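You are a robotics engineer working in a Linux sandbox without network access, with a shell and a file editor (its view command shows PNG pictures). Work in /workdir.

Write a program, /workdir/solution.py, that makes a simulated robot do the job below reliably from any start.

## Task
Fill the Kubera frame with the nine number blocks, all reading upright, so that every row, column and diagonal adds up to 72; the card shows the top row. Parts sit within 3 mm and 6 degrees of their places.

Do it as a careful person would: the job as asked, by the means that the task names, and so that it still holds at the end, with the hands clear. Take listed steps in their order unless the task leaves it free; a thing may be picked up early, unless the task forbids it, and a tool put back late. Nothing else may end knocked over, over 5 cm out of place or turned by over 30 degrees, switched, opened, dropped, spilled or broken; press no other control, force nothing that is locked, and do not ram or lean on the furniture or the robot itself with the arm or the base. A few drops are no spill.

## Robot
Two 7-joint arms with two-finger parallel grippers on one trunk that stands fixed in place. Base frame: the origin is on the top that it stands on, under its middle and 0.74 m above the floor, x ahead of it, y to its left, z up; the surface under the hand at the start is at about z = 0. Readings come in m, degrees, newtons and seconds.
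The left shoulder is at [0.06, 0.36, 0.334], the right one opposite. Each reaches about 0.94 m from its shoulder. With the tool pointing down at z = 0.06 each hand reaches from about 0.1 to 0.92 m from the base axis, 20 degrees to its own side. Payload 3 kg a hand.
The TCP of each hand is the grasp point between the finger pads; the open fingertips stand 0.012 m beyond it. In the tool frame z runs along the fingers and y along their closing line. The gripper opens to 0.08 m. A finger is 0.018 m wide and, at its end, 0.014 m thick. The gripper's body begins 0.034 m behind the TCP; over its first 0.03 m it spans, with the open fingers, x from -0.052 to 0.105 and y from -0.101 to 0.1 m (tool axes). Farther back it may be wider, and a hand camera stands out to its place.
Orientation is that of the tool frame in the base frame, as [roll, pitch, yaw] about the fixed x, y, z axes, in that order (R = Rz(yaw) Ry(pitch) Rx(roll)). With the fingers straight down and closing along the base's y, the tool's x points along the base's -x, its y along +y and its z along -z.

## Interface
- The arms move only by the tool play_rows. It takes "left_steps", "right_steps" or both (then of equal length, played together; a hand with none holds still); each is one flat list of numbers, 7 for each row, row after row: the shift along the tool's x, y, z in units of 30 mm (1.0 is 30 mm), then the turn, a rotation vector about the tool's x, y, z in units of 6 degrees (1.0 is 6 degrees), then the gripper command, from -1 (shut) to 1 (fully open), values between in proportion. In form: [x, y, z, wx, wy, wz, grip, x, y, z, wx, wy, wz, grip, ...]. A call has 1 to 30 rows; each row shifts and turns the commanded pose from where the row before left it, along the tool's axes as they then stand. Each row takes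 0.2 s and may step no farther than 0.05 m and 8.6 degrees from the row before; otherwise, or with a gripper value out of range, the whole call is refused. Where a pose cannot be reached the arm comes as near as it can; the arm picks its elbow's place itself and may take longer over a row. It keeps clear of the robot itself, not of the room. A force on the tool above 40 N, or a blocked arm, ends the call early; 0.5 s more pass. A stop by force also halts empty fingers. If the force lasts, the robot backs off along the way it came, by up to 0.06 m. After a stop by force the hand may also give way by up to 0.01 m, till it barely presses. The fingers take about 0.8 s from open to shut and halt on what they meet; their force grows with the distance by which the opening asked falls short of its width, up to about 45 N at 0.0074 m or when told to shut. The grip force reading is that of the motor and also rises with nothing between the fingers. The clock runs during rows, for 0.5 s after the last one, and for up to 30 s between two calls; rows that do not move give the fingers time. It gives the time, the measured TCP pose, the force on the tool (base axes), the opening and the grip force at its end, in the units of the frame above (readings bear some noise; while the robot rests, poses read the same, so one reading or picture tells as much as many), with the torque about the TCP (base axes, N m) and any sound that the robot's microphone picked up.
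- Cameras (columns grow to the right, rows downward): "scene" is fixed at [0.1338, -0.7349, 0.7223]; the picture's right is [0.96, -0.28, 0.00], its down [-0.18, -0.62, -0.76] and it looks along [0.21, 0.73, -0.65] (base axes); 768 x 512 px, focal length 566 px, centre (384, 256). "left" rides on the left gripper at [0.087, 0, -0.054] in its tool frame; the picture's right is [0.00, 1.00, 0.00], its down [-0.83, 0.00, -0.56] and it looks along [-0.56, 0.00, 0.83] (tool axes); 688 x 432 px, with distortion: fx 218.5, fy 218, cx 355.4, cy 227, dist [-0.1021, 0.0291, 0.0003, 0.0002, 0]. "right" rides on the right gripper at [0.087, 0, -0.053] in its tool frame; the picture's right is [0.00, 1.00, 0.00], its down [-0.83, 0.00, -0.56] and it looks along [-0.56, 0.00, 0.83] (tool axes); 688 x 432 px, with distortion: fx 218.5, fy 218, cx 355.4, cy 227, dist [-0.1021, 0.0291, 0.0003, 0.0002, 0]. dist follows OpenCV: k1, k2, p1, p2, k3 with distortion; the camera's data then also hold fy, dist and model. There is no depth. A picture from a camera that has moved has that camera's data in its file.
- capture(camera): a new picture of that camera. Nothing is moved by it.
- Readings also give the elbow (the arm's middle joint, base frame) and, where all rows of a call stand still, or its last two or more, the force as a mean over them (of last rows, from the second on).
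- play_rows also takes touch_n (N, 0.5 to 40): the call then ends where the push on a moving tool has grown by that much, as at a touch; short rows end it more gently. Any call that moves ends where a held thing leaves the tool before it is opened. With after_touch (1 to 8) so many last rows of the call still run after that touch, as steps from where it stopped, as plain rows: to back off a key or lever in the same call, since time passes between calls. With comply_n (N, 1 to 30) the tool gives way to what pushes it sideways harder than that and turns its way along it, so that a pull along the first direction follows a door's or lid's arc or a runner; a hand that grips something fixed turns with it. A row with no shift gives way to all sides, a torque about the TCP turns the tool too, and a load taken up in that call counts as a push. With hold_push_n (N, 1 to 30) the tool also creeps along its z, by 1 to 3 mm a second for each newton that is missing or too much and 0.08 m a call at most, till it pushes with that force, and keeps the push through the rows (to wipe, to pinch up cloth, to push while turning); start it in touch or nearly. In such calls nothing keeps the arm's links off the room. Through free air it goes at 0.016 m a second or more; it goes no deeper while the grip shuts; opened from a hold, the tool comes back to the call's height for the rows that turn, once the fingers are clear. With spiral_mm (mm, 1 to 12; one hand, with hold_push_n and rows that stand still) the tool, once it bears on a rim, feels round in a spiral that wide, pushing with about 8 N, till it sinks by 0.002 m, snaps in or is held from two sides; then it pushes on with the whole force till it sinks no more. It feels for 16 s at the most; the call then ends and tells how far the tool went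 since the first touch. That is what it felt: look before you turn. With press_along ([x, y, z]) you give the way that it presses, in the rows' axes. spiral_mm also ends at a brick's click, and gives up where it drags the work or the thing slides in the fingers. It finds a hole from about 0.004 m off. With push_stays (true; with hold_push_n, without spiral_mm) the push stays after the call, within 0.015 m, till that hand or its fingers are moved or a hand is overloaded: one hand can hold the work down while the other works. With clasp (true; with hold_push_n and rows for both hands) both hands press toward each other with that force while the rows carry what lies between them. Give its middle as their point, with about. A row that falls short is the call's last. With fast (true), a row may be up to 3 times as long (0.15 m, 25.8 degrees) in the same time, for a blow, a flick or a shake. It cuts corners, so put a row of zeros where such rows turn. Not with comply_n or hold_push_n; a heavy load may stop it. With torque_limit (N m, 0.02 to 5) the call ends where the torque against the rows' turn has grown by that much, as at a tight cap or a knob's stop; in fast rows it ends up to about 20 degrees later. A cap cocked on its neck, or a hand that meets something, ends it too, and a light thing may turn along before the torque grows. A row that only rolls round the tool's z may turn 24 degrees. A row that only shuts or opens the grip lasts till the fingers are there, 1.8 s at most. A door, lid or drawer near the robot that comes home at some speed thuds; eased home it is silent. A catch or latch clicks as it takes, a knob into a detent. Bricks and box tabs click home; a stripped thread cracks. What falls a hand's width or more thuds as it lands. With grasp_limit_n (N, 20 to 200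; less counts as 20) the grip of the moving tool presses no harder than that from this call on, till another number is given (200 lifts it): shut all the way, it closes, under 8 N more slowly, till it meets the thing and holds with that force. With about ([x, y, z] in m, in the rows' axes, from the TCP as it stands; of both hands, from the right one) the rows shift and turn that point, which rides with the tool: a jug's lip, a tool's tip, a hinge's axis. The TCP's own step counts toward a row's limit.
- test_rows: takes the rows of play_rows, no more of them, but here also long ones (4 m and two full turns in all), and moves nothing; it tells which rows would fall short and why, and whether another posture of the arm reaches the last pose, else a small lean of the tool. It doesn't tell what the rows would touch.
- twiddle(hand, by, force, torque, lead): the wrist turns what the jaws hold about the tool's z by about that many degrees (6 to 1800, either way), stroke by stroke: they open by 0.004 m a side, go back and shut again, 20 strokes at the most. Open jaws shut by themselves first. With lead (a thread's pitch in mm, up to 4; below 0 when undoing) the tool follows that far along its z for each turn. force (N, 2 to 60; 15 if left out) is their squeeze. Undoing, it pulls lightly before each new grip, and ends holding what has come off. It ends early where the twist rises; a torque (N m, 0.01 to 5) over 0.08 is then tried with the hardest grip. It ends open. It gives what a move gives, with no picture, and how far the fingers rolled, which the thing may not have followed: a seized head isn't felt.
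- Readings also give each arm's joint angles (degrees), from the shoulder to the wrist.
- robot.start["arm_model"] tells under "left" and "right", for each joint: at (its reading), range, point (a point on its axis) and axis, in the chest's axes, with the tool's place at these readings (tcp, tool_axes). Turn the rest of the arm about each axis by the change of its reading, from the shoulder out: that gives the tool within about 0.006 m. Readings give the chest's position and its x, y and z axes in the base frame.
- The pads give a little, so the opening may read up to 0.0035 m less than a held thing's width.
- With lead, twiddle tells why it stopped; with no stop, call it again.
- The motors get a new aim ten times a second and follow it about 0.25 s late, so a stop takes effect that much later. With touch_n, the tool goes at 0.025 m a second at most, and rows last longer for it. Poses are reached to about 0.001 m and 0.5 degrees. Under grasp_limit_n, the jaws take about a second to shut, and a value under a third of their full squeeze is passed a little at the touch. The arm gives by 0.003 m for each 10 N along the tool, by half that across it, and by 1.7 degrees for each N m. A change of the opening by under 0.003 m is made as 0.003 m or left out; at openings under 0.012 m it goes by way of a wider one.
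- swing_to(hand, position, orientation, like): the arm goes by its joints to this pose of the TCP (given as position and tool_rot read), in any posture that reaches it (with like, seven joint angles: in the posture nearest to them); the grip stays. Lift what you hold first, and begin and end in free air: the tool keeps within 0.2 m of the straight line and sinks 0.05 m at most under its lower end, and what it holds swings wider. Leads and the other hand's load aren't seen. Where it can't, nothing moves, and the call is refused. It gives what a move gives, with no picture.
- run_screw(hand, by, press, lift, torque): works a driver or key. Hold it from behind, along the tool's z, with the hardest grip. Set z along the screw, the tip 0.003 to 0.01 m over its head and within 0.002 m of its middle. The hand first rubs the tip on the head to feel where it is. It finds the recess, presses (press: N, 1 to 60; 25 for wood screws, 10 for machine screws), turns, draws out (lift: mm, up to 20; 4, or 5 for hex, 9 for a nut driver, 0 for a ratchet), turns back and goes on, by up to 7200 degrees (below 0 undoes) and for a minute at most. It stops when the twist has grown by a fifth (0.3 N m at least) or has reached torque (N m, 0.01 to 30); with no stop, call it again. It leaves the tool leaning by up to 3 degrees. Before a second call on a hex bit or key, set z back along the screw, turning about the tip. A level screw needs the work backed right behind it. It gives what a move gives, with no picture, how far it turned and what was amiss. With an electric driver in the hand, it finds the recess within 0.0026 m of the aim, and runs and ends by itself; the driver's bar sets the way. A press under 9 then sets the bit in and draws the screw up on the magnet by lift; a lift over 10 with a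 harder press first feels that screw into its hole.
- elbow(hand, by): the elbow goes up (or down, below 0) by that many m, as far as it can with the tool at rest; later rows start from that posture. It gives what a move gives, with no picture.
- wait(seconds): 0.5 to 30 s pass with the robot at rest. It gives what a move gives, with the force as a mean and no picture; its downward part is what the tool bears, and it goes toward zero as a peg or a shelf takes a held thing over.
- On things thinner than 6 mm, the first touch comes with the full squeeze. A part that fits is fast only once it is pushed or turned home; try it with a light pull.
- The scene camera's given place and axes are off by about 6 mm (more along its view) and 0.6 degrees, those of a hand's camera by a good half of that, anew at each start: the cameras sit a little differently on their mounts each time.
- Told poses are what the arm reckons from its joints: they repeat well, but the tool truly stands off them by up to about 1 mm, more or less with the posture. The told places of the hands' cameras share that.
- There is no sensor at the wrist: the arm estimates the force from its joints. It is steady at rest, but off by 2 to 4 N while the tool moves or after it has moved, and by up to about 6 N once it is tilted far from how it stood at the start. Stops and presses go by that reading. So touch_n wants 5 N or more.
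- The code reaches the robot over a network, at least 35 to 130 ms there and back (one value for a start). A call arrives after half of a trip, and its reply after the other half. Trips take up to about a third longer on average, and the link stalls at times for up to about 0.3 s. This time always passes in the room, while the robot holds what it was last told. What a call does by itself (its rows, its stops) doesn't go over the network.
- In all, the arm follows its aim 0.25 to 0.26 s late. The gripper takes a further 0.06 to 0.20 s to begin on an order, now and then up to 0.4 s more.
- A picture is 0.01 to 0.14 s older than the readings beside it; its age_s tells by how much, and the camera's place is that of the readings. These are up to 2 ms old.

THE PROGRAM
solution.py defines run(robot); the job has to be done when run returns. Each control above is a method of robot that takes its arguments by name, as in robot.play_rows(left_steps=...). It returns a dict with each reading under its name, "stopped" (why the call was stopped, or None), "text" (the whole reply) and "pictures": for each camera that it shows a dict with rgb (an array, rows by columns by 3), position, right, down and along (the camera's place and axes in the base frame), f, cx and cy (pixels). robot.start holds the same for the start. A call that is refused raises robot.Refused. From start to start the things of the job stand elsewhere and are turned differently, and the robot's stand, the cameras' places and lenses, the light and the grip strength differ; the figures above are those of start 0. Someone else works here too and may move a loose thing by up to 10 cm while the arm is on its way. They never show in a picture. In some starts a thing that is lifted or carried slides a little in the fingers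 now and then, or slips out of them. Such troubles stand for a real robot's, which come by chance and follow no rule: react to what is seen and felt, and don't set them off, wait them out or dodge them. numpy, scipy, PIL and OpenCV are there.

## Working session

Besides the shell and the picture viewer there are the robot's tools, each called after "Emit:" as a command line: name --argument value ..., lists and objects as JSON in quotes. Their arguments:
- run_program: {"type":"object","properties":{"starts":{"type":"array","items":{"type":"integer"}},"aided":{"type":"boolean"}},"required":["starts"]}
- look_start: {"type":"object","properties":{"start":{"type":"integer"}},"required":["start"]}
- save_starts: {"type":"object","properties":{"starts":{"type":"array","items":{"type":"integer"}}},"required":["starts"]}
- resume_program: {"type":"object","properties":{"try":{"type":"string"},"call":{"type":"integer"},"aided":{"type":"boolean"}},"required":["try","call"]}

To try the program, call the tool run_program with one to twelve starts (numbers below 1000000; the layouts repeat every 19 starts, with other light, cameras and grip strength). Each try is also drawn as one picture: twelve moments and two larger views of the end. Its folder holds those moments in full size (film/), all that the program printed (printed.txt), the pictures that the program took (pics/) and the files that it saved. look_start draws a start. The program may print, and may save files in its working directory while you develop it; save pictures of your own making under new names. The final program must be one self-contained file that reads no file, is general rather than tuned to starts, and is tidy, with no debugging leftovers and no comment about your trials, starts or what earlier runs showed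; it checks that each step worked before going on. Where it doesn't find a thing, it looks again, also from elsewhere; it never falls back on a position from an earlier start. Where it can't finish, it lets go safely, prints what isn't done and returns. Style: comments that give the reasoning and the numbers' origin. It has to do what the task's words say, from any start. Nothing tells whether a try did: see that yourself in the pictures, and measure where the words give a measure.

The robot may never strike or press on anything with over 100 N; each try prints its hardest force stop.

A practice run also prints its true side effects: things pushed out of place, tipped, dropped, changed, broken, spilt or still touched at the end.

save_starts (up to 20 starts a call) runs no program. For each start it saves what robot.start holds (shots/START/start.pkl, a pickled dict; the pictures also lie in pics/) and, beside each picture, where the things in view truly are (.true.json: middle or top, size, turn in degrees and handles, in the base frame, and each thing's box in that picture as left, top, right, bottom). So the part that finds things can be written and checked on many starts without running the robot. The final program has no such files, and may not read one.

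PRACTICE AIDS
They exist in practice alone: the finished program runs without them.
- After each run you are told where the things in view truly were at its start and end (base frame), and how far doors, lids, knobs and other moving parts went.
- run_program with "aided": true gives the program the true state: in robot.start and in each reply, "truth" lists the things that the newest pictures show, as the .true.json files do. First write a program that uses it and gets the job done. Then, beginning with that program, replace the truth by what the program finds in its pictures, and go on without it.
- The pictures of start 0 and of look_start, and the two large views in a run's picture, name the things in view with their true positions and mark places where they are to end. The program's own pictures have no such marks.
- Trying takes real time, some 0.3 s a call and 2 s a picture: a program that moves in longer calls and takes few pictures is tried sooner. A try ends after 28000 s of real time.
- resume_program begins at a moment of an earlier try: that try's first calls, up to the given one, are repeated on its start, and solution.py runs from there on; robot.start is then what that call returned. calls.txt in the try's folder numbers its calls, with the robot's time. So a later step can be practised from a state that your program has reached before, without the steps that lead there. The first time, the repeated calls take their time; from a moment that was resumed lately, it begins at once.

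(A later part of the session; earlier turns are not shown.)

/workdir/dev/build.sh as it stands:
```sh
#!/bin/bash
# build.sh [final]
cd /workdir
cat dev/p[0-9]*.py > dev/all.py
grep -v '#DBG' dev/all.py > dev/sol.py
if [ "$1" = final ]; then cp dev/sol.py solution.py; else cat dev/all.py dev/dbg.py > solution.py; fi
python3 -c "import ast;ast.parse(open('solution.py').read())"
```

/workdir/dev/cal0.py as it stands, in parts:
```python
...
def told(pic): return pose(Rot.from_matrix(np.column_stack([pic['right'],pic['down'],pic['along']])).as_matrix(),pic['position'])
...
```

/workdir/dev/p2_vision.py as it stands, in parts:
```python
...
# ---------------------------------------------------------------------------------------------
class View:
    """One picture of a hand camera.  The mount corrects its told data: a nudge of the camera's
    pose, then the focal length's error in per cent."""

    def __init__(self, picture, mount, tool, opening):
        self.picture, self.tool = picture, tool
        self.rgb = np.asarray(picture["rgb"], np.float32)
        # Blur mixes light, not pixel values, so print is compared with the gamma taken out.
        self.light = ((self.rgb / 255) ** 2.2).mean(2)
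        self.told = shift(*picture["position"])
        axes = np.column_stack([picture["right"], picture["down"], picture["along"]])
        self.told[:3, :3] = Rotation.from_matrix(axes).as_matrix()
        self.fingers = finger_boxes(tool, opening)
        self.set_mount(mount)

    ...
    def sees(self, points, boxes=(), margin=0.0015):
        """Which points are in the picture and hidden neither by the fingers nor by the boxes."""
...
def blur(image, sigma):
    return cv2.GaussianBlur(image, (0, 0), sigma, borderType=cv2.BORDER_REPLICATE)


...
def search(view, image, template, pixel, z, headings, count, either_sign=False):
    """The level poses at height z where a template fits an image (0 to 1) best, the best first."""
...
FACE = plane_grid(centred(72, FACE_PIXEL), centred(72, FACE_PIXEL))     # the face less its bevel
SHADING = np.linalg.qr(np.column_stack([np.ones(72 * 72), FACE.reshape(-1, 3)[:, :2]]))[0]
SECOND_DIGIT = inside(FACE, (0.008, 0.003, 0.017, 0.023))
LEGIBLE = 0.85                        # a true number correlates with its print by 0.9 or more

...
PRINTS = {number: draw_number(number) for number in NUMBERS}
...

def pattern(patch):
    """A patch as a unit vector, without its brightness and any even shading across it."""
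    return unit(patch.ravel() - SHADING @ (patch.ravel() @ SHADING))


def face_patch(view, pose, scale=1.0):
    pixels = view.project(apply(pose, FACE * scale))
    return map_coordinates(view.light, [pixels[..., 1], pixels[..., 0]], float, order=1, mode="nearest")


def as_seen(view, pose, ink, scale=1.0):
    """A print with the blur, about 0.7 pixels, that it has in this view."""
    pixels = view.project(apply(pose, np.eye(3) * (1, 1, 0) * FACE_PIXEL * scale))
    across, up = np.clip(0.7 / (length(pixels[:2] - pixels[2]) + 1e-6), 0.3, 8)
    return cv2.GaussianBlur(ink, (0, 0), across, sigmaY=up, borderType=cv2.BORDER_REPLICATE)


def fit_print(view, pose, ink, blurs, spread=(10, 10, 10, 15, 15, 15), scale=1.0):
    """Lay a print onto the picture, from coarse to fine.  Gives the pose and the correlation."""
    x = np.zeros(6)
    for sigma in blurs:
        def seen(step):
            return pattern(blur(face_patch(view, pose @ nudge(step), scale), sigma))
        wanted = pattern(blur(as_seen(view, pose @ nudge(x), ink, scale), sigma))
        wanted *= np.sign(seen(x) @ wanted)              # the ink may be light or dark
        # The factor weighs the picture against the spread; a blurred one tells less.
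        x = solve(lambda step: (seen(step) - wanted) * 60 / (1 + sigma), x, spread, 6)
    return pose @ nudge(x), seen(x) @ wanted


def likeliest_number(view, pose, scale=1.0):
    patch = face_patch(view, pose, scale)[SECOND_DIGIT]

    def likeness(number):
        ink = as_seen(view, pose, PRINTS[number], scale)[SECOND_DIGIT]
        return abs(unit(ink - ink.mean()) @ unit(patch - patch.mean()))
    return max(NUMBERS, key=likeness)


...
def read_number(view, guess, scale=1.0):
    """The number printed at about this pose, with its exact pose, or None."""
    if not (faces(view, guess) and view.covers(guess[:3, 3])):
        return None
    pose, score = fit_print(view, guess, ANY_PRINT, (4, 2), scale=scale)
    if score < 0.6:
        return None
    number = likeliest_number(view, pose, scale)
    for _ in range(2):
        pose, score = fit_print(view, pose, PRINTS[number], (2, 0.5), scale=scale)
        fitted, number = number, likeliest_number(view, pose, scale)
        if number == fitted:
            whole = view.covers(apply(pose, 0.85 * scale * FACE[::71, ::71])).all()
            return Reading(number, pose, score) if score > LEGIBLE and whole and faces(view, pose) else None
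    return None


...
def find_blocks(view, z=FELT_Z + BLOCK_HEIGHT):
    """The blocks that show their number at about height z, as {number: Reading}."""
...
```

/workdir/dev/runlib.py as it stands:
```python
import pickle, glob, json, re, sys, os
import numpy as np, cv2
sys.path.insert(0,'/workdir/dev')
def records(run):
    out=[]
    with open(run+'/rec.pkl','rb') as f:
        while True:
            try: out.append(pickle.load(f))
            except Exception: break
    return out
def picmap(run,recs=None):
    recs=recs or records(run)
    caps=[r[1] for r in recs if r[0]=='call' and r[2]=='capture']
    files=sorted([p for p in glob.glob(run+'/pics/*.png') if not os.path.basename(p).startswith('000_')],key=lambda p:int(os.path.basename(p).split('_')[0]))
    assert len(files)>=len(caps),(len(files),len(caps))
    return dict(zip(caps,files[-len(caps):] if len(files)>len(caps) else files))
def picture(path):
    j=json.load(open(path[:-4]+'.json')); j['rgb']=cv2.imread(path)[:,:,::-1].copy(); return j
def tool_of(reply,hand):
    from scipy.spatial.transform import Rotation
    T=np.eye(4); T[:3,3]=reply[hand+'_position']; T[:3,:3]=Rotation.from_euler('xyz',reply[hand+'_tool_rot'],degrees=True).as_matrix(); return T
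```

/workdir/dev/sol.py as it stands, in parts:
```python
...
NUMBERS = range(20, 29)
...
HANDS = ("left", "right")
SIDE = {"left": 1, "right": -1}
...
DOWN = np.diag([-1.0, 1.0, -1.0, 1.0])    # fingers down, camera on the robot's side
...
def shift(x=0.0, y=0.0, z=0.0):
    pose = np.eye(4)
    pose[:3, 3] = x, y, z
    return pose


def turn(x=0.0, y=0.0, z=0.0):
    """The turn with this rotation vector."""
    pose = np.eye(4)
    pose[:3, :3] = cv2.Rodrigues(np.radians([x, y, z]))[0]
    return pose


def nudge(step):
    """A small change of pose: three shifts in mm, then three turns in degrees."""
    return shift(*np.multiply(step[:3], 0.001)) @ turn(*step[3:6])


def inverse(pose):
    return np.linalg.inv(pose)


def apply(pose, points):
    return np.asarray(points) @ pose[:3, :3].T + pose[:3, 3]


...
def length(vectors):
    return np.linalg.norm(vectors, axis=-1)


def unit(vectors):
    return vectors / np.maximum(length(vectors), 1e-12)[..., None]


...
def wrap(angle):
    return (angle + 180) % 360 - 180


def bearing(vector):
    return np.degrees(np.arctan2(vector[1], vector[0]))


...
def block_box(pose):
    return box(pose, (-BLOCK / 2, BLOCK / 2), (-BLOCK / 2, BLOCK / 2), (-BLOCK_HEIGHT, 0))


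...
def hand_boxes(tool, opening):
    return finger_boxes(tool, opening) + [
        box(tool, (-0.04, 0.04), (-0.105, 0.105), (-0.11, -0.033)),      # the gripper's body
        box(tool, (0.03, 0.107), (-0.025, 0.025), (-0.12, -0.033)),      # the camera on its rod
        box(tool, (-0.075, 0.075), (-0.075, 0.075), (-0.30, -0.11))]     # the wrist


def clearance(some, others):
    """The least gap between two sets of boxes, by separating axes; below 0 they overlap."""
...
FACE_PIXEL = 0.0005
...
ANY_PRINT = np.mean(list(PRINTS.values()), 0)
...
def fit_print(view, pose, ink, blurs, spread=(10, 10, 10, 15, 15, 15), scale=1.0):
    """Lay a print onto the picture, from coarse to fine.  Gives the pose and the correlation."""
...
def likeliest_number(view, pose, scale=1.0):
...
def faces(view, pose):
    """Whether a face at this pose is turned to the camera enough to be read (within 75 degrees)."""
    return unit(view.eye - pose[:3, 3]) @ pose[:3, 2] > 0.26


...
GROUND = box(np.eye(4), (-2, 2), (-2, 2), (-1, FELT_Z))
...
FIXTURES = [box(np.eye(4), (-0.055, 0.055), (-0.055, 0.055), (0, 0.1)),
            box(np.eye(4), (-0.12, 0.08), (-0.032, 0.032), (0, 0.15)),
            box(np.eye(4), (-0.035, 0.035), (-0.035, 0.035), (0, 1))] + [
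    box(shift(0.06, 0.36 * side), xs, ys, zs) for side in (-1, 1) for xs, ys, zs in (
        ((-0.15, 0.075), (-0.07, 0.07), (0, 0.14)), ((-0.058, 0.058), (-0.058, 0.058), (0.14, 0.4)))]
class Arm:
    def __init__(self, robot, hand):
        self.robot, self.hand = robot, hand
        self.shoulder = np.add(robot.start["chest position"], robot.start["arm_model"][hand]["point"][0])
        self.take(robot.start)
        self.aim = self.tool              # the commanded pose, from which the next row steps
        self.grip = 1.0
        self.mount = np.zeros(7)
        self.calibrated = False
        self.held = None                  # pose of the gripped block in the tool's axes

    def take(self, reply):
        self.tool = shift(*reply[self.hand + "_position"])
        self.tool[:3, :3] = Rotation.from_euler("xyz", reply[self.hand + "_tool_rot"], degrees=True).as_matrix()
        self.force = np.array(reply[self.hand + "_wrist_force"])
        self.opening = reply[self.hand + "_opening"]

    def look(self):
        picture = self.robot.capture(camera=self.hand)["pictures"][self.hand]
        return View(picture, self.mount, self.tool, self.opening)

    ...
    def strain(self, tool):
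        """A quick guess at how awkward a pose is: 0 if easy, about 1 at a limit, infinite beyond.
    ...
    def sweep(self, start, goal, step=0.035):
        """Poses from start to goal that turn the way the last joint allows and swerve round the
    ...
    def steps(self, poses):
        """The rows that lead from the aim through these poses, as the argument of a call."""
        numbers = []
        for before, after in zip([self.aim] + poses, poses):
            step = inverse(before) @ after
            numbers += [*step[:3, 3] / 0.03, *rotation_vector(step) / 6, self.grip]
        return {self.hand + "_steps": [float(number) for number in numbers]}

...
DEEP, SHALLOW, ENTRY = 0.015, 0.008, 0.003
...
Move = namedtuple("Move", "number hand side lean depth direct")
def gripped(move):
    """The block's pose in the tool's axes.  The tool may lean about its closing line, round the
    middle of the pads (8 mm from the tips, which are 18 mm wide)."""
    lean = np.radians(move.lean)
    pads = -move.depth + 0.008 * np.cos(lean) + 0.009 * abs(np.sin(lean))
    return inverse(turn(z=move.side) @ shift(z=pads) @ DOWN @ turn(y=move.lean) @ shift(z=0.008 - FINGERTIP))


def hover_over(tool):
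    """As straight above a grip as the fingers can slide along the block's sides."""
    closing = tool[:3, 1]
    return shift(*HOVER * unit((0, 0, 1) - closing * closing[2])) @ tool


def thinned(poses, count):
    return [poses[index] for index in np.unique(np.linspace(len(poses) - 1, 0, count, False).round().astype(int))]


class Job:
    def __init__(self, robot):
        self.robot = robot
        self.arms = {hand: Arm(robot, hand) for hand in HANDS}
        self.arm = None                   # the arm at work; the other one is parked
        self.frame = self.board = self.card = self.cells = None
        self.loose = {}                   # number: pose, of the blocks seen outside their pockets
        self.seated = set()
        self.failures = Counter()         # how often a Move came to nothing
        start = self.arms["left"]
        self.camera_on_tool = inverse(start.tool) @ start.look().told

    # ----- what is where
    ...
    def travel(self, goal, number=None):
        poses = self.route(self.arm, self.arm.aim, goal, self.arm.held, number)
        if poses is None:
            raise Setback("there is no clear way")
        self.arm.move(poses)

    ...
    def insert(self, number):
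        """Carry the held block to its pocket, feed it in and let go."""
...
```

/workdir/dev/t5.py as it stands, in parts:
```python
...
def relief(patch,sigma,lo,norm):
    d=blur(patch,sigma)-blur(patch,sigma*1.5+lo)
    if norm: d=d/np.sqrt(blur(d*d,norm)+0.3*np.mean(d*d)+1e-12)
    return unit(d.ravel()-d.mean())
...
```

```bash
cd /workdir; cat dev/sol.py > solution.py; cat >> solution.py <<'E'

import time
YEL={1:(.213,-.389,-53,0),2:(.196,-.475,42,13),3:(.213,-.471,13,15),6:(.196,-.271,-95,21),9:(.191,-.281,48,18),12:(.185,-.285,69,0),13:(.188,-.399,168,18),14:(.212,-.328,68,0),18:(.209,-.376,133,11)}
def run(robot):
    job=Job(robot); L=open('dbg.txt','w')
    def park(h):
        a=job.arms[h]; job.park(a); s=SIDE[h]
        r=robot.swing_to(hand=h,position=[0.42,0.44*s,0.66],orientation=[180,0,180],like=[12*s,-25,0,92,0,113,12*s]); a.take(r); a.aim=a.tool
        print(h,r['t'],r[h+'_joint angles'],r[h+'_position'],r[h+'_tool_rot'],r[h+'_elbow'],r['stopped'])
    park('right'); park('left')
    for h in HANDS:
        a=job.arm=job.arms[h]
        job.travel(shift(.36,-.1 if h=='left' else -.15,.3)@DOWN)
        for k,(x,y,yaw,t) in YEL.items():
            P=shift(x,y,.024 if t==0 else .021)@turn(y=-t)@turn(z=yaw)@shift(z=.015); job.loose={24:P}
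            for side in range(0,360,45):
                out=''
                for lean in (-45,-28,-15,0,15,30,45,60,75):
                    mv=Move(24,h,side,lean,DEEP,False); T=P@inverse(gripped(mv))
                    c=clearance(hand_boxes(T,.058 if side%90==0 else .072),FIXTURES); g=clearance(hand_boxes(T,.058)[8:],[GROUND])
                    if c<-.015 or g<0: out+='       .'; continue
                    poses=thinned(a.sweep(a.aim,hover_over(T)),12)+[T]
                    try: txt=robot.test_rows(**a.steps(poses))['text']
                    except robot.Refused as e: txt='short refused '+str(e)
                    print(h,k,side,lean,txt,file=L)
                    code='OK' if 'short' not in txt else 'oa' if 'other arm' in txt else 'xx'
                    if code!='OK' and 'another posture of the arm reaches' in txt: code=code[0]+'p'
                    st=max(a.strain(T),a.strain(hover_over(T)))
                    out+=' %3d%s%s'%(c*1e3,code,'! ' if st==np.inf else '~ ' if st>1 else '  ')
                if out.strip(' .'): print('ROW',h[0],k,'cam%4d'%wrap(bearing((P@turn(z=side))[:3,0])+180),out,file=L)
        park(h)
E
```

```text
(no output)
```

Emit:
run_program --starts '[13]' --aided true

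```text
start 13: the program ran to its end; ended at 46 s after 235 calls; force stops 0; side effects: none; picture: runs/008_start13/film.png
truly, at the start (base frame, m): kubera frame middle [0.335, -0.185, 0.021], turned -90.0 degrees; red number block middle [0.363, -0.411, 0.024], turned -54.0 degrees; white number block middle [0.269, -0.002, 0.024], turned 178.0 degrees; green number block middle [0.417, -0.33, 0.024], turned 173.0 degrees; blue number block middle [0.439, 0.027, 0.024], turned -68.0 degrees; yellow number block middle [0.188, -0.399, 0.02], turned 168.0 degrees; purple number block middle [0.337, -0.008, 0.024], turned 96.0 degrees; orange number block middle [0.456, -0.411, 0.024], turned -8.0 degrees; black number block middle [0.198, 0.072, 0.022], turned -138.0 degrees; pink number block middle [0.419, -0.04, 0.024], turned -102.0 degrees; number square card middle [0.61, -0.132, 0.133], turned -89.0 degrees; grey felt board middle [0.335, -0.185, 0.005], turned -90.0 degrees
truly, at the end (base frame, m): kubera frame middle [0.335, -0.185, 0.021], turned -90.0 degrees; red number block middle [0.363, -0.411, 0.024], turned -54.0 degrees; white number block middle [0.269, -0.002, 0.024], turned 178.0 degrees; green number block middle [0.417, -0.33, 0.024], turned 173.0 degrees; blue number block middle [0.439, 0.027, 0.024], turned -68.0 degrees; yellow number block middle [0.188, -0.399, 0.02], turned 168.0 degrees; purple number block middle [0.337, -0.008, 0.024], turned 96.0 degrees; orange number block middle [0.456, -0.411, 0.024], turned -8.0 degrees; black number block middle [0.198, 0.072, 0.022], turned -138.0 degrees; pink number block middle [0.419, -0.04, 0.024], turned -102.0 degrees
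right 4.8 [-10.1, -23.6, -1.6, 93.3, -0.7, 110.3, -11.9] [0.4195, -0.4401, 0.6604] [-180.0, 0.0, 180.0] [0.009, -0.353, 0.6569] None
left 9.5 [6.6, -24.5, -12.3, 93.2, -5.4, 110.7, -6.6] [0.4198, 0.4399, 0.6602] [180.0, 0.0, -179.9] [0.0049, 0.384, 0.6549] None
left 29.6 [6.4, -24.4, -12.2, 93.3, -5.4, 110.5, -6.6] [0.4199, 0.4397, 0.6597] [180.0, 0.0, -179.9] [0.005, 0.384, 0.6552] None
right 46.2 [-11.4, -23.6, -0.7, 93.3, -0.3, 110.3, -12.2] [0.4199, -0.44, 0.6601] [-180.0, 0.0, 180.0] [0.0101, -0.351, 0.6572] None
```

```bash
cd /workdir; echo '                    -45     -28     -15       0      15      30      45      60      75'; grep ^ROW runs/008_start13/dbg.txt | awk '{printf "%s\n",$0}' | sed 's/^ROW //' | sed -E 's/^(.) ([0-9]) /\1  \2 /' | sed 's/       \./   .    /g; s/ *$//' | grep -E '^(l|r) +(1|2|6|9|12|13|14|18) '; grep '^right' runs/008_start13/dbg.txt | grep -o '(row [0-9]*: [^;]*' | sed 's/row [0-9]*//' | sort | uniq -c
```

```text
                    -45     -28     -15       0      15      30      45      60      75
l  1 cam 127    .       .       .       .     -14oa!   -1xx!   12xx!   26xx!    .
l  1 cam 172    .       .       .       .       .       1xx!   25xx!   53xx!    .
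l  1 cam-143    .       .       .       .     -10oa~    1OK    13OK    24OK     .
l  1 cam -53    .      -3xx!  -14oa!    .       .       .       .       .       .
l  1 cam  -8    .      53OK!   30OK     5op     .       .       .       .       .
l  1 cam  37    .       0OK    -8xx     .       .       .       .       .       .
l  2 cam-137    .       .       .       .       .       .       .     -13xx~    .
l  2 cam -92    .       .       0oa!    .       .       .       .       .       .
l  2 cam -48    .      39xx!   13oa!    .       .       .       .       .       .
l  2 cam  -3    .      25oa!    7oa!    .       .       .       .       .       .
l  2 cam  87    .       .       .       .       0oa!    9oa!    .       .       .
l  2 cam 131    .       .       .       .       .     -13oa!    8xx!    .       .
l  2 cam 176    .       .       .       .       7oa!   16xx!   17xx!   18xx!   43xx!
l  6 cam 174    .       .       .       .       .      -4xx    -4xx    -4OK    22OK
l  6 cam  -5   26OK     7OK     .       .       .       .       .       .       .
l  6 cam  41    .      17OK    -4op     .       .       .       .       .       .
l  9 cam -87    .       .       .       .       .     -12oa     .       .       .
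l  9 cam   3   33OK    16OK     .       .       .       .       .       .       .
l  9 cam  49    .      14OK    -6oa     .       .       .       .       .       .
l  9 cam-176    .       .       .       .       .       .       .      -1OK    25OK
l 12 cam-111    .       .       .       .      -6xx!    0xx!    8op!   10op!    .
l 12 cam -21    .      -4xx   -14xx     .       .       .       .       .       .
l 12 cam  23    .      29OK    18OK    -6xx     .       .       .       .       .
l 12 cam  69    .       4OK    -6OK     .       .       .       .       .       .
l 12 cam 159    .       .       .       .     -14oa    -2xx    -2xx    21xx!    .
l 12 cam-156    .       .       .       .       .       .      -1OK    26OK     .
l 13 cam -12   23xx!    8oa~    .       .       .       .       .       .       .
l 13 cam 167    .       .       .       .       .       .       .      -9xx!   17xx!
l 14 cam-112    .       .       .       .       .       .      -8op!    5OK!    .
l 14 cam -22    .      21OK    10OK    -3xx     .       .       .       .       .
l 14 cam  23    .      38OK    26OK     1xx     .       .       .       .       .
l 14 cam 113    .       .       .       .       .       .       .     -14xx!    .
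l 14 cam 158    .       .       .       .       .      -1xx    21xx!   47xx!    .
l 14 cam-157    .       .       .       .       .      -1xx    21OK    45OK     .
l 18 cam -47    .     -14oa!    .       .       .       .       .       .       .
l 18 cam  -2    .      31OK     9oa     .       .       .       .       .       .
l 18 cam 132    .       .       .       .       .     -12oa!    0xx!    .       .
l 18 cam 177    .       .       .       .       .       .       2xx    28xx!   57xx!
l 18 cam-136    .       .       .       .       .       .     -10xx~    0xp     .
r  1 cam 127    .       .       .       .     -14xx!   -1xp!   12OK    26OK     .
r  1 cam 172    .       .       .       .       .       1xx!   25OK    53OK     .
r  1 cam-143    .       .       .       .     -10xx!    1xp!   13OK    24OK     .
r  1 cam -53    .      -3xp!  -14xp!    .       .       .       .       .       .
r  1 cam  -8    .      53xp!   30xp!    5xp!    .       .       .       .       .
r  1 cam  37    .       0xp!   -8xx!    .       .       .       .       .       .
r  2 cam-137    .       .       .       .       .       .       .     -13xx!    .
r  2 cam -92    .       .       0xp!    .       .       .       .       .       .
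r  2 cam -48    .      39xp!   13xp!    .       .       .       .       .       .
r  2 cam  -3    .      25xp!    7xp!    .       .       .       .       .       .
r  2 cam  87    .       .       .       .       0xp!    9xp!    .       .       .
r  2 cam 131    .       .       .       .       .     -13xp!    8OK     .       .
r  2 cam 176    .       .       .       .       7xp!   16xp!   17OK~   18OK    43OK
r  6 cam 174    .       .       .       .       .      -4xx!   -4xx!   -4OK~   22OK
r  6 cam  -5   26xp!    7xp!    .       .       .       .       .       .       .
r  6 cam  41    .      17xp!   -4xp!    .       .       .       .       .       .
r  9 cam -87    .       .       .       .       .     -12xx!    .       .       .
r  9 cam   3   33xp!   16xp!    .       .       .       .       .       .       .
r  9 cam  49    .      14xp!   -6xx!    .       .       .       .       .       .
r  9 cam-176    .       .       .       .       .       .       .      -1OK    25OK
r 12 cam-111    .       .       .       .      -6xx!    0xx!    8OK    10OK     .
r 12 cam -21    .      -4xx!  -14xx!    .       .       .       .       .       .
r 12 cam  23    .      29xp!   18xp!   -6xx!    .       .       .       .       .
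r 12 cam  69    .       4xp!   -6xp!    .       .       .       .       .       .
r 12 cam 159    .       .       .       .     -14xx!   -2xx!   -2xx~   21xx     .
r 12 cam-156    .       .       .       .       .       .      -1OK    26OK     .
r 13 cam -12   23xp!    8xx!    .       .       .       .       .       .       .
r 13 cam 167    .       .       .       .       .       .       .      -9xx    17OK
r 14 cam-112    .       .       .       .       .       .      -8OK~    5OK     .
r 14 cam -22    .      21xp!   10xp!   -3xp!    .       .       .       .       .
r 14 cam  23    .      38xp!   26xp!    1xx!    .       .       .       .       .
r 14 cam 113    .       .       .       .       .       .       .     -14xx     .
r 14 cam 158    .       .       .       .       .      -1xx!   21OK    47OK     .
r 14 cam-157    .       .       .       .       .      -1xx!   21OK    45OK     .
r 18 cam -47    .     -14xp!    .       .       .       .       .       .       .
r 18 cam  -2    .      31xp!    9xx!    .       .       .       .       .       .
r 18 cam 132    .       .       .       .       .     -12xx!    0xx!    .       .
r 18 cam 177    .       .       .       .       .       .       2xx!   28OK    57OK
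r 18 cam-136    .       .       .       .       .       .     -10xp!    0xp     .
     32 (: joint 2, 4 at its end (1 is at the shoulder)
      1 (: joint 4 at its end (1 is at the shoulder)
      2 (: joint 4, 7 at its end (1 is at the shoulder)
     45 (: the arm would meet the robot's body
```

```bash
cd /workdir; cp dev/sol.py dev/sol_v1.py; python3 - <<'E'
import re
p='dev/p2_vision.py'; s=open(p).read()
s=s.replace('''class View:
    """One picture of a hand camera.  The mount corrects its told data: a nudge of the camera's
    pose, then the focal length's error in per cent."""

    def __init__(self, picture, mount, tool, opening):
        self.picture, self.tool = picture, tool
''','''def camera_pose(picture):
    pose = shift(*picture["position"])
    axes = np.column_stack([picture["right"], picture["down"], picture["along"]])
    pose[:3, :3] = Rotation.from_matrix(axes).as_matrix()
    return pose


class View:
    """One picture of a hand camera.  The mount corrects what is told of it: a nudge of the
    camera's pose on the tool, then the focal length's error in per cent."""

    def __init__(self, picture, tool, opening, camera_on_tool, mount):
        self.picture, self.tool, self.told = picture, tool, tool @ camera_on_tool
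''')
s=s.replace('''        self.told = shift(*picture["position"])
        axes = np.column_stack([picture["right"], picture["down"], picture["along"]])
        self.told[:3, :3] = Rotation.from_matrix(axes).as_matrix()
''','')
s=s.replace('''SHADING = np.linalg.qr(np.column_stack([np.ones(72 * 72), FACE.reshape(-1, 3)[:, :2]]))[0]
''','')
s=s.replace('''def pattern(patch):
    """A patch as a unit vector, without its brightness and any even shading across it."""
    return unit(patch.ravel() - SHADING @ (patch.ravel() @ SHADING))
''','''def relief(patch, sigma):
    """A patch's detail of about this size, as a unit vector.  Shadows and gloss often cover part
    of a face, so broad shading is taken out and the contrast is evened."""
    detail = blur(patch, sigma) - blur(patch, 1.5 * sigma + 1.5)
    power = np.square(detail)
    detail /= np.sqrt(cv2.blur(cv2.blur(power, (19, 19)), (19, 19)) + 0.3 * power.mean() + 1e-12)
    return unit(detail.ravel() - detail.mean())
''')
s=s.replace('''pattern(blur(face_patch(view, pose @ nudge(step), scale), sigma))''','''relief(face_patch(view, pose @ nudge(step), scale), sigma)''')
s=s.replace('''pattern(blur(as_seen(view, pose @ nudge(x), ink, scale), sigma))''','''relief(as_seen(view, pose @ nudge(x), ink, scale), sigma)''')
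s=s.replace('''    patch = face_patch(view, pose, scale)[SECOND_DIGIT]

    def likeness(number):
        ink = as_seen(view, pose, PRINTS[number], scale)[SECOND_DIGIT]
        return abs(unit(ink - ink.mean()) @ unit(patch - patch.mean()))
''','''    seen = relief(face_patch(view, pose, scale), 1)[SECOND_DIGIT]

    def likeness(number):
        return abs(unit(relief(as_seen(view, pose, PRINTS[number], scale), 1)[SECOND_DIGIT]) @ seen)
''')
s=s.replace("(0.008, 0.003, 0.017, 0.023))","(0.008, 0.003, 0.017, 0.023)).ravel()")
s=s.replace('pixels[..., 0]], float, order=1','pixels[..., 0]], order=1')
open(p,'w').write(s)
p='dev/p3_arm.py'; s=open(p).read()
s=s.replace('''        self.mount = np.zeros(7)
''','''        self.camera_on_tool = inverse(self.tool) @ camera_pose(robot.start["pictures"][hand])
        self.mount = np.zeros(7)
''')
s=s.replace("View(picture, self.mount, self.tool, self.opening)","View(picture, self.tool, self.opening, self.camera_on_tool, self.mount)")
open(p,'w').write(s)
p='dev/p4_job.py'; s=open(p).read()
s=s.replace('''        start = self.arms["left"]
        self.camera_on_tool = inverse(start.tool) @ start.look().told
''','').replace('self.camera_on_tool','arm.camera_on_tool')
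open(p,'w').write(s)
E
bash dev/build.sh
cat > dev/ev.py <<'E'
"""evaluate find_blocks on aided runs:  ev.py module step runs..."""
import sys; sys.path.insert(0,'/workdir/dev')
from runlib import *
import importlib,time
from multiprocessing import Pool
cv2.setNumThreads(1)
S=importlib.import_module(sys.argv[1]); import sol
NAMES=dict(white=20,pink=21,blue=22,orange=23,yellow=24,green=25,purple=26,red=27,black=28)
def items(run):
    recs=records(run); m=picmap(run,recs); mounts={}
    for l in open(run+'/dbg.txt'):
        if l.startswith('  mount'): mounts[l.split()[1]]=np.array(re.search(r'\[(.*?)\]',l).group(1).split(),float)
    last=None
    for r in recs:
        if r[0]=='cams': cams=r[1]
        if r[0]!='call': continue
        if 'left_position' in r[4]: last=r[4]
        if r[2]=='capture' and last and r[3]['camera'] in mounts and 'truth' in r[4]:
            h=r[3]['camera']
            yield run,r[1],m[r[1]],mounts[h],tool_of(last,h),last[h+'_opening'],None if '007_' in run else cams[h],{NAMES[t['name'].split()[0]]:t for t in r[4]['truth'] if 'number block' in t['name']}
def mkview(it):
    run,n,p,mount,T,op,cam,truth=it; pic=picture(p)
    if cam is None: cam=sol.inverse(T)@sol.camera_pose(pic)
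    return S.View(pic,mount,T,op) if sys.argv[1]=='sol_v1' else S.View(pic,T,op,cam,mount)
def one(it):
    run,n,p,mount,T,op,cam,truth=it; v=mkview(it); t0=time.time(); F=S.find_blocks(v); dt=time.time()-t0; out=[]
    poses={k:S.shift(*t['centre'])@S.turn(z=t['yaw'])@S.shift(z=.015) for k,t in truth.items()}
    for k,P in poses.items():
        sight=v.eye-P[:3,3]; plain=S.length(sight)<.35 and S.unit(sight)[2]>.5 and v.sees(S.apply(P,S.FACE[::14,::14]),[S.block_box(Q) for j,Q in poses.items() if j!=k]+S.FIXTURES).all() and P[2,3]<.07
        if k in F:
            e=S.length(S.block_box(F[k].pose).pose[:3,3]-truth[k]['centre']); out.append(('ok' if e<.012 and abs(S.wrap(S.bearing(F[k].pose[:3,0])-truth[k]['yaw']))<8 else 'bad',run[5:],n,k,round(e*1e3,1),round(float(F[k].score),2),truth[k]['tilt'],round(S.length(sight),2)))
        elif plain: out.append(('miss',run[5:],n,k,truth[k]['tilt'],round(S.length(sight),2),round(S.unit(sight)[2],2),round(P[2,3],3)))
    for k in F:
        if k not in poses: out.append(('false',run[5:],n,k,round(float(F[k].score),2),F[k].pose[:3,3].round(3)))
    return out,dt
if __name__=='__main__':
    its=[it for run in sys.argv[3:] for it in items(run) if not .037<it[5]<.0425][::int(sys.argv[2])]
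    with Pool(os.cpu_count()) as p: R=p.map(one,its)
    O=[o for r,_ in R for o in r]; ok=[o for o in O if o[0]=='ok']
    print(len(its),'pics, time',np.mean([d for _,d in R]).round(2),{k:sum(o[0]==k for o in O) for k in ('ok','miss','bad','false')},'scores',np.percentile([o[5] for o in ok],[0,1,5,50]),'err',np.percentile([o[4] for o in ok],[50,90,99]))
    for o in [o for o in O if o[0]!='ok'][:25]: print(*o)
E
nproc; export OMP_NUM_THREADS=1; python3 dev/ev.py sol_v1 1 runs/007_start0 runs/007_start13;  python3 dev/ev.py sol 1 runs/007_start0 runs/007_start13
```

```text
2
65 pics, time 4.11 {'ok': 264, 'miss': 5, 'bad': 0, 'false': 0} scores [0.91   0.9163 0.96   0.99  ] err [1.    2.2   6.385]
miss 007_start0 69 20 11 0.19 0.55 0.035
miss 007_start0 117 24 13 0.15 0.69 0.036
miss 007_start13 17 24 18 0.33 0.58 0.035
miss 007_start13 20 24 18 0.3 0.84 0.035
miss 007_start13 161 24 18 0.32 0.61 0.035
65 pics, time 3.61 {'ok': 235, 'miss': 30, 'bad': 0, 'false': 0} scores [0.85   0.8734 0.92   0.98  ] err [1.    2.26  4.696]
miss 007_start0 17 21 0 0.25 0.74 0.039
miss 007_start0 23 21 0 0.26 0.91 0.039
miss 007_start0 69 20 11 0.19 0.55 0.035
miss 007_start0 69 21 0 0.13 0.77 0.039
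miss 007_start0 95 21 0 0.14 0.79 0.051
miss 007_start0 117 24 13 0.15 0.69 0.036
miss 007_start0 158 21 0 0.19 0.69 0.051
miss 007_start0 182 21 0 0.11 0.97 0.051
miss 007_start0 211 21 0 0.21 0.51 0.051
miss 007_start0 253 21 0 0.16 0.68 0.051
miss 007_start0 302 21 0 0.14 0.92 0.051
miss 007_start0 305 21 0 0.21 0.93 0.051
miss 007_start0 308 21 0 0.29 0.97 0.051
miss 007_start13 11 21 0 0.28 0.67 0.039
miss 007_start13 17 24 18 0.33 0.58 0.035
miss 007_start13 17 21 0 0.26 0.72 0.039
miss 007_start13 20 24 18 0.3 0.84 0.035
miss 007_start13 23 21 0 0.27 0.92 0.039
miss 007_start13 26 21 0 0.29 0.85 0.039
miss 007_start13 29 21 0 0.3 0.82 0.039
miss 007_start13 35 21 0 0.25 0.98 0.039
miss 007_start13 45 21 0 0.14 0.76 0.039
miss 007_start13 64 21 0 0.15 0.78 0.051
miss 007_start13 87 21 0 0.18 0.62 0.051
miss 007_start13 112 21 0 0.12 0.96 0.051
```

```bash
cd /workdir; cat > dev/ev2.py <<'E'
from ev import *
from sol import *
def one(it):
    run,n,p,mount,T,op,cam,truth=it; v=mkview(it)
    template = cv2.resize(ANY_PRINT, (24, 24), interpolation=cv2.INTER_AREA)
    G=search(v, np.sqrt(v.light), template, 3 * FACE_PIXEL, .039, range(0, 360, 10), 70, True); out=[]
    poses={k:shift(*t['centre'])@turn(z=t['yaw'])@shift(z=.015) for k,t in truth.items()}
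    for i,g in enumerate(G):
        if not faces(v,g): continue
        hit=[k for k,P in poses.items() if length(np.cross(unit(P[:3,3]-v.eye),g[:3,3]-v.eye))<.007 and abs(wrap(bearing(g[:3,0])-truth[k]['yaw']))<25]
        P4,s4=fit_print(v,g,ANY_PRINT,(4,)); P2,s2=fit_print(v,P4,ANY_PRINT,(2,))
        out.append((run[5:],n,i,hit[0] if hit else 0,round(float(s4),2),round(float(s2),2),likeliest_number(v,P4),likeliest_number(v,P2),truth[hit[0]]['tilt'] if hit else 0))
    return out
if __name__=='__main__':
    its=[it for run in sys.argv[3:] for it in items(run) if not .037<it[5]<.0425][::int(sys.argv[2])]
    with Pool(2) as p: O=[o for r in p.map(one,its) for o in r]
    for k in [0,*NUMBERS]:
        a=np.array([o[4:8] for o in O if o[3]==k]); q=[0,5,50] if k else [50,90,99]
        print(k,len(a),np.percentile(a[:,0],q).round(2),np.percentile(a[:,1],q).round(2),(a[:,2]==k).mean().round(2),(a[:,3]==k).mean().round(2))
    for o in O:
        if o[8]>8 and (o[5]<.7 or o[7]!=o[3]): print(*o)
    print(np.percentile([o[2] for o in O if o[3]],[50,90,99,100]))
E
export OMP_NUM_THREADS=1; python3 dev/ev2.py sol 1 runs/007_start0 runs/007_start13
```

```text
0 4241 [0.45 0.56 0.66] [0.33 0.47 0.63] 0.0 0.0
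20 29 [0.89 0.89 0.91] [0.89 0.92 0.93] 1.0 1.0
21 39 [0.49 0.83 0.89] [0.32 0.8  0.85] 0.95 0.18
22 40 [0.85 0.9  0.91] [0.82 0.88 0.9 ] 1.0 1.0
23 35 [0.91 0.94 0.96] [0.92 0.94 0.96] 1.0 1.0
24 8 [0.85 0.85 0.86] [0.77 0.77 0.79] 1.0 1.0
25 31 [0.7  0.86 0.92] [0.72 0.86 0.94] 0.97 1.0
26 40 [0.61 0.91 0.93] [0.57 0.93 0.96] 0.98 0.98
27 35 [0.76 0.82 0.84] [0.59 0.78 0.81] 1.0 1.0
28 23 [0.43 0.53 0.96] [0.27 0.52 0.97] 0.87 0.87
007_start13 26 7 28 0.61 0.68 28 28 18
007_start13 35 4 28 0.52 0.51 22 20 18
007_start13 41 24 28 0.8 0.68 28 28 18
[ 2.  6. 24. 37.]
```

```bash
cd /workdir; python3 - <<'E'
p='dev/p2_vision.py'; s=open(p).read()
s=s.replace('''def likeliest_number(view, pose, scale=1.0):
    seen = relief(face_patch(view, pose, scale), 1)[SECOND_DIGIT]
''','''def likeliest_number(view, pose, sigma, scale):
    seen = relief(face_patch(view, pose, scale), sigma)[SECOND_DIGIT]
''').replace("PRINTS[number], scale), 1)[SECOND_DIGIT])","PRINTS[number], scale), sigma)[SECOND_DIGIT])")
s=s.replace('''    pose, score = fit_print(view, guess, ANY_PRINT, (4, 2), scale=scale)
    if score < 0.6:
        return None
    number = likeliest_number(view, pose, scale)
''','''    pose = guess
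    for enough in (0.45, 0.6):
        pose, score = fit_print(view, pose, ANY_PRINT, (4,), scale=scale)
        if score < enough:
            return None
    number = likeliest_number(view, pose, 2, scale)
''').replace("number, likeliest_number(view, pose, scale)","number, likeliest_number(view, pose, 1, scale)")
s=s.replace("LEGIBLE = 0.85 ","LEGIBLE = 0.8  ").replace("range(0, 360, 10), 70, True)","range(0, 360, 10), 60, True)")
open(p,'w').write(s)
E
bash dev/build.sh; export OMP_NUM_THREADS=1; python3 dev/ev.py sol 1 runs/007_start0 runs/007_start13; python3 - <<'E'
import sys; sys.argv=['','sol']; sys.path.insert(0,'dev')
from ev import *
import cProfile,pstats
it=list(items('runs/007_start0'))[5]; v=mkview(it)
cProfile.run('S.find_blocks(v)','/tmp/p'); pstats.Stats('/tmp/p').sort_stats('cumtime').print_stats(12)
E
```

```text
65 pics, time 2.81 {'ok': 263, 'miss': 5, 'bad': 1, 'false': 0} scores [0.85   0.8762 0.921  0.98  ] err [1.    2.28  5.656]
miss 007_start0 69 20 11 0.19 0.55 0.035
miss 007_start0 117 24 13 0.15 0.69 0.036
miss 007_start13 17 24 18 0.33 0.58 0.035
miss 007_start13 20 24 18 0.3 0.84 0.035
bad 007_start13 26 28 21.9 0.91 18 0.38
miss 007_start13 161 24 18 0.32 0.61 0.035
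Thu Dec 24 10:18:41 2026    /tmp/p

         700437 function calls in 3.475 seconds

   Ordered by: cumulative time
   List reduced from 155 to 12 due to restriction <12>

   ncalls  tottime  percall  cumtime  percall filename:lineno(function)
        1    0.000    0.000    3.475    3.475 {built-in method builtins.exec}
        1    0.000    0.000    3.475    3.475 <string>:1(<module>)
        1    0.001    0.001    3.475    3.475 /workdir/dev/sol.py:443(find_blocks)
      101    0.002    0.000    2.653    0.026 /workdir/dev/sol.py:384(fit_print)
       52    0.001    0.000    2.643    0.051 /workdir/dev/sol.py:410(read_number)
     4613    0.010    0.000    2.545    0.001 /workdir/dev/sol.py:388(seen)
      109    0.031    0.000    2.503    0.023 /workdir/dev/sol.py:225(solve)
     4403    0.020    0.000    2.448    0.001 /workdir/dev/sol.py:393(<lambda>)
     4628    0.027    0.000    1.787    0.000 /workdir/dev/sol.py:372(face_patch)
     5003    1.227    0.000    1.415    0.000 /workdir/dev/sol.py:268(project)
        1    0.017    0.017    0.778    0.778 /workdir/dev/sol.py:310(search)
     4872    0.060    0.000    0.699    0.000 /workdir/dev/sol.py:363(relief)
```

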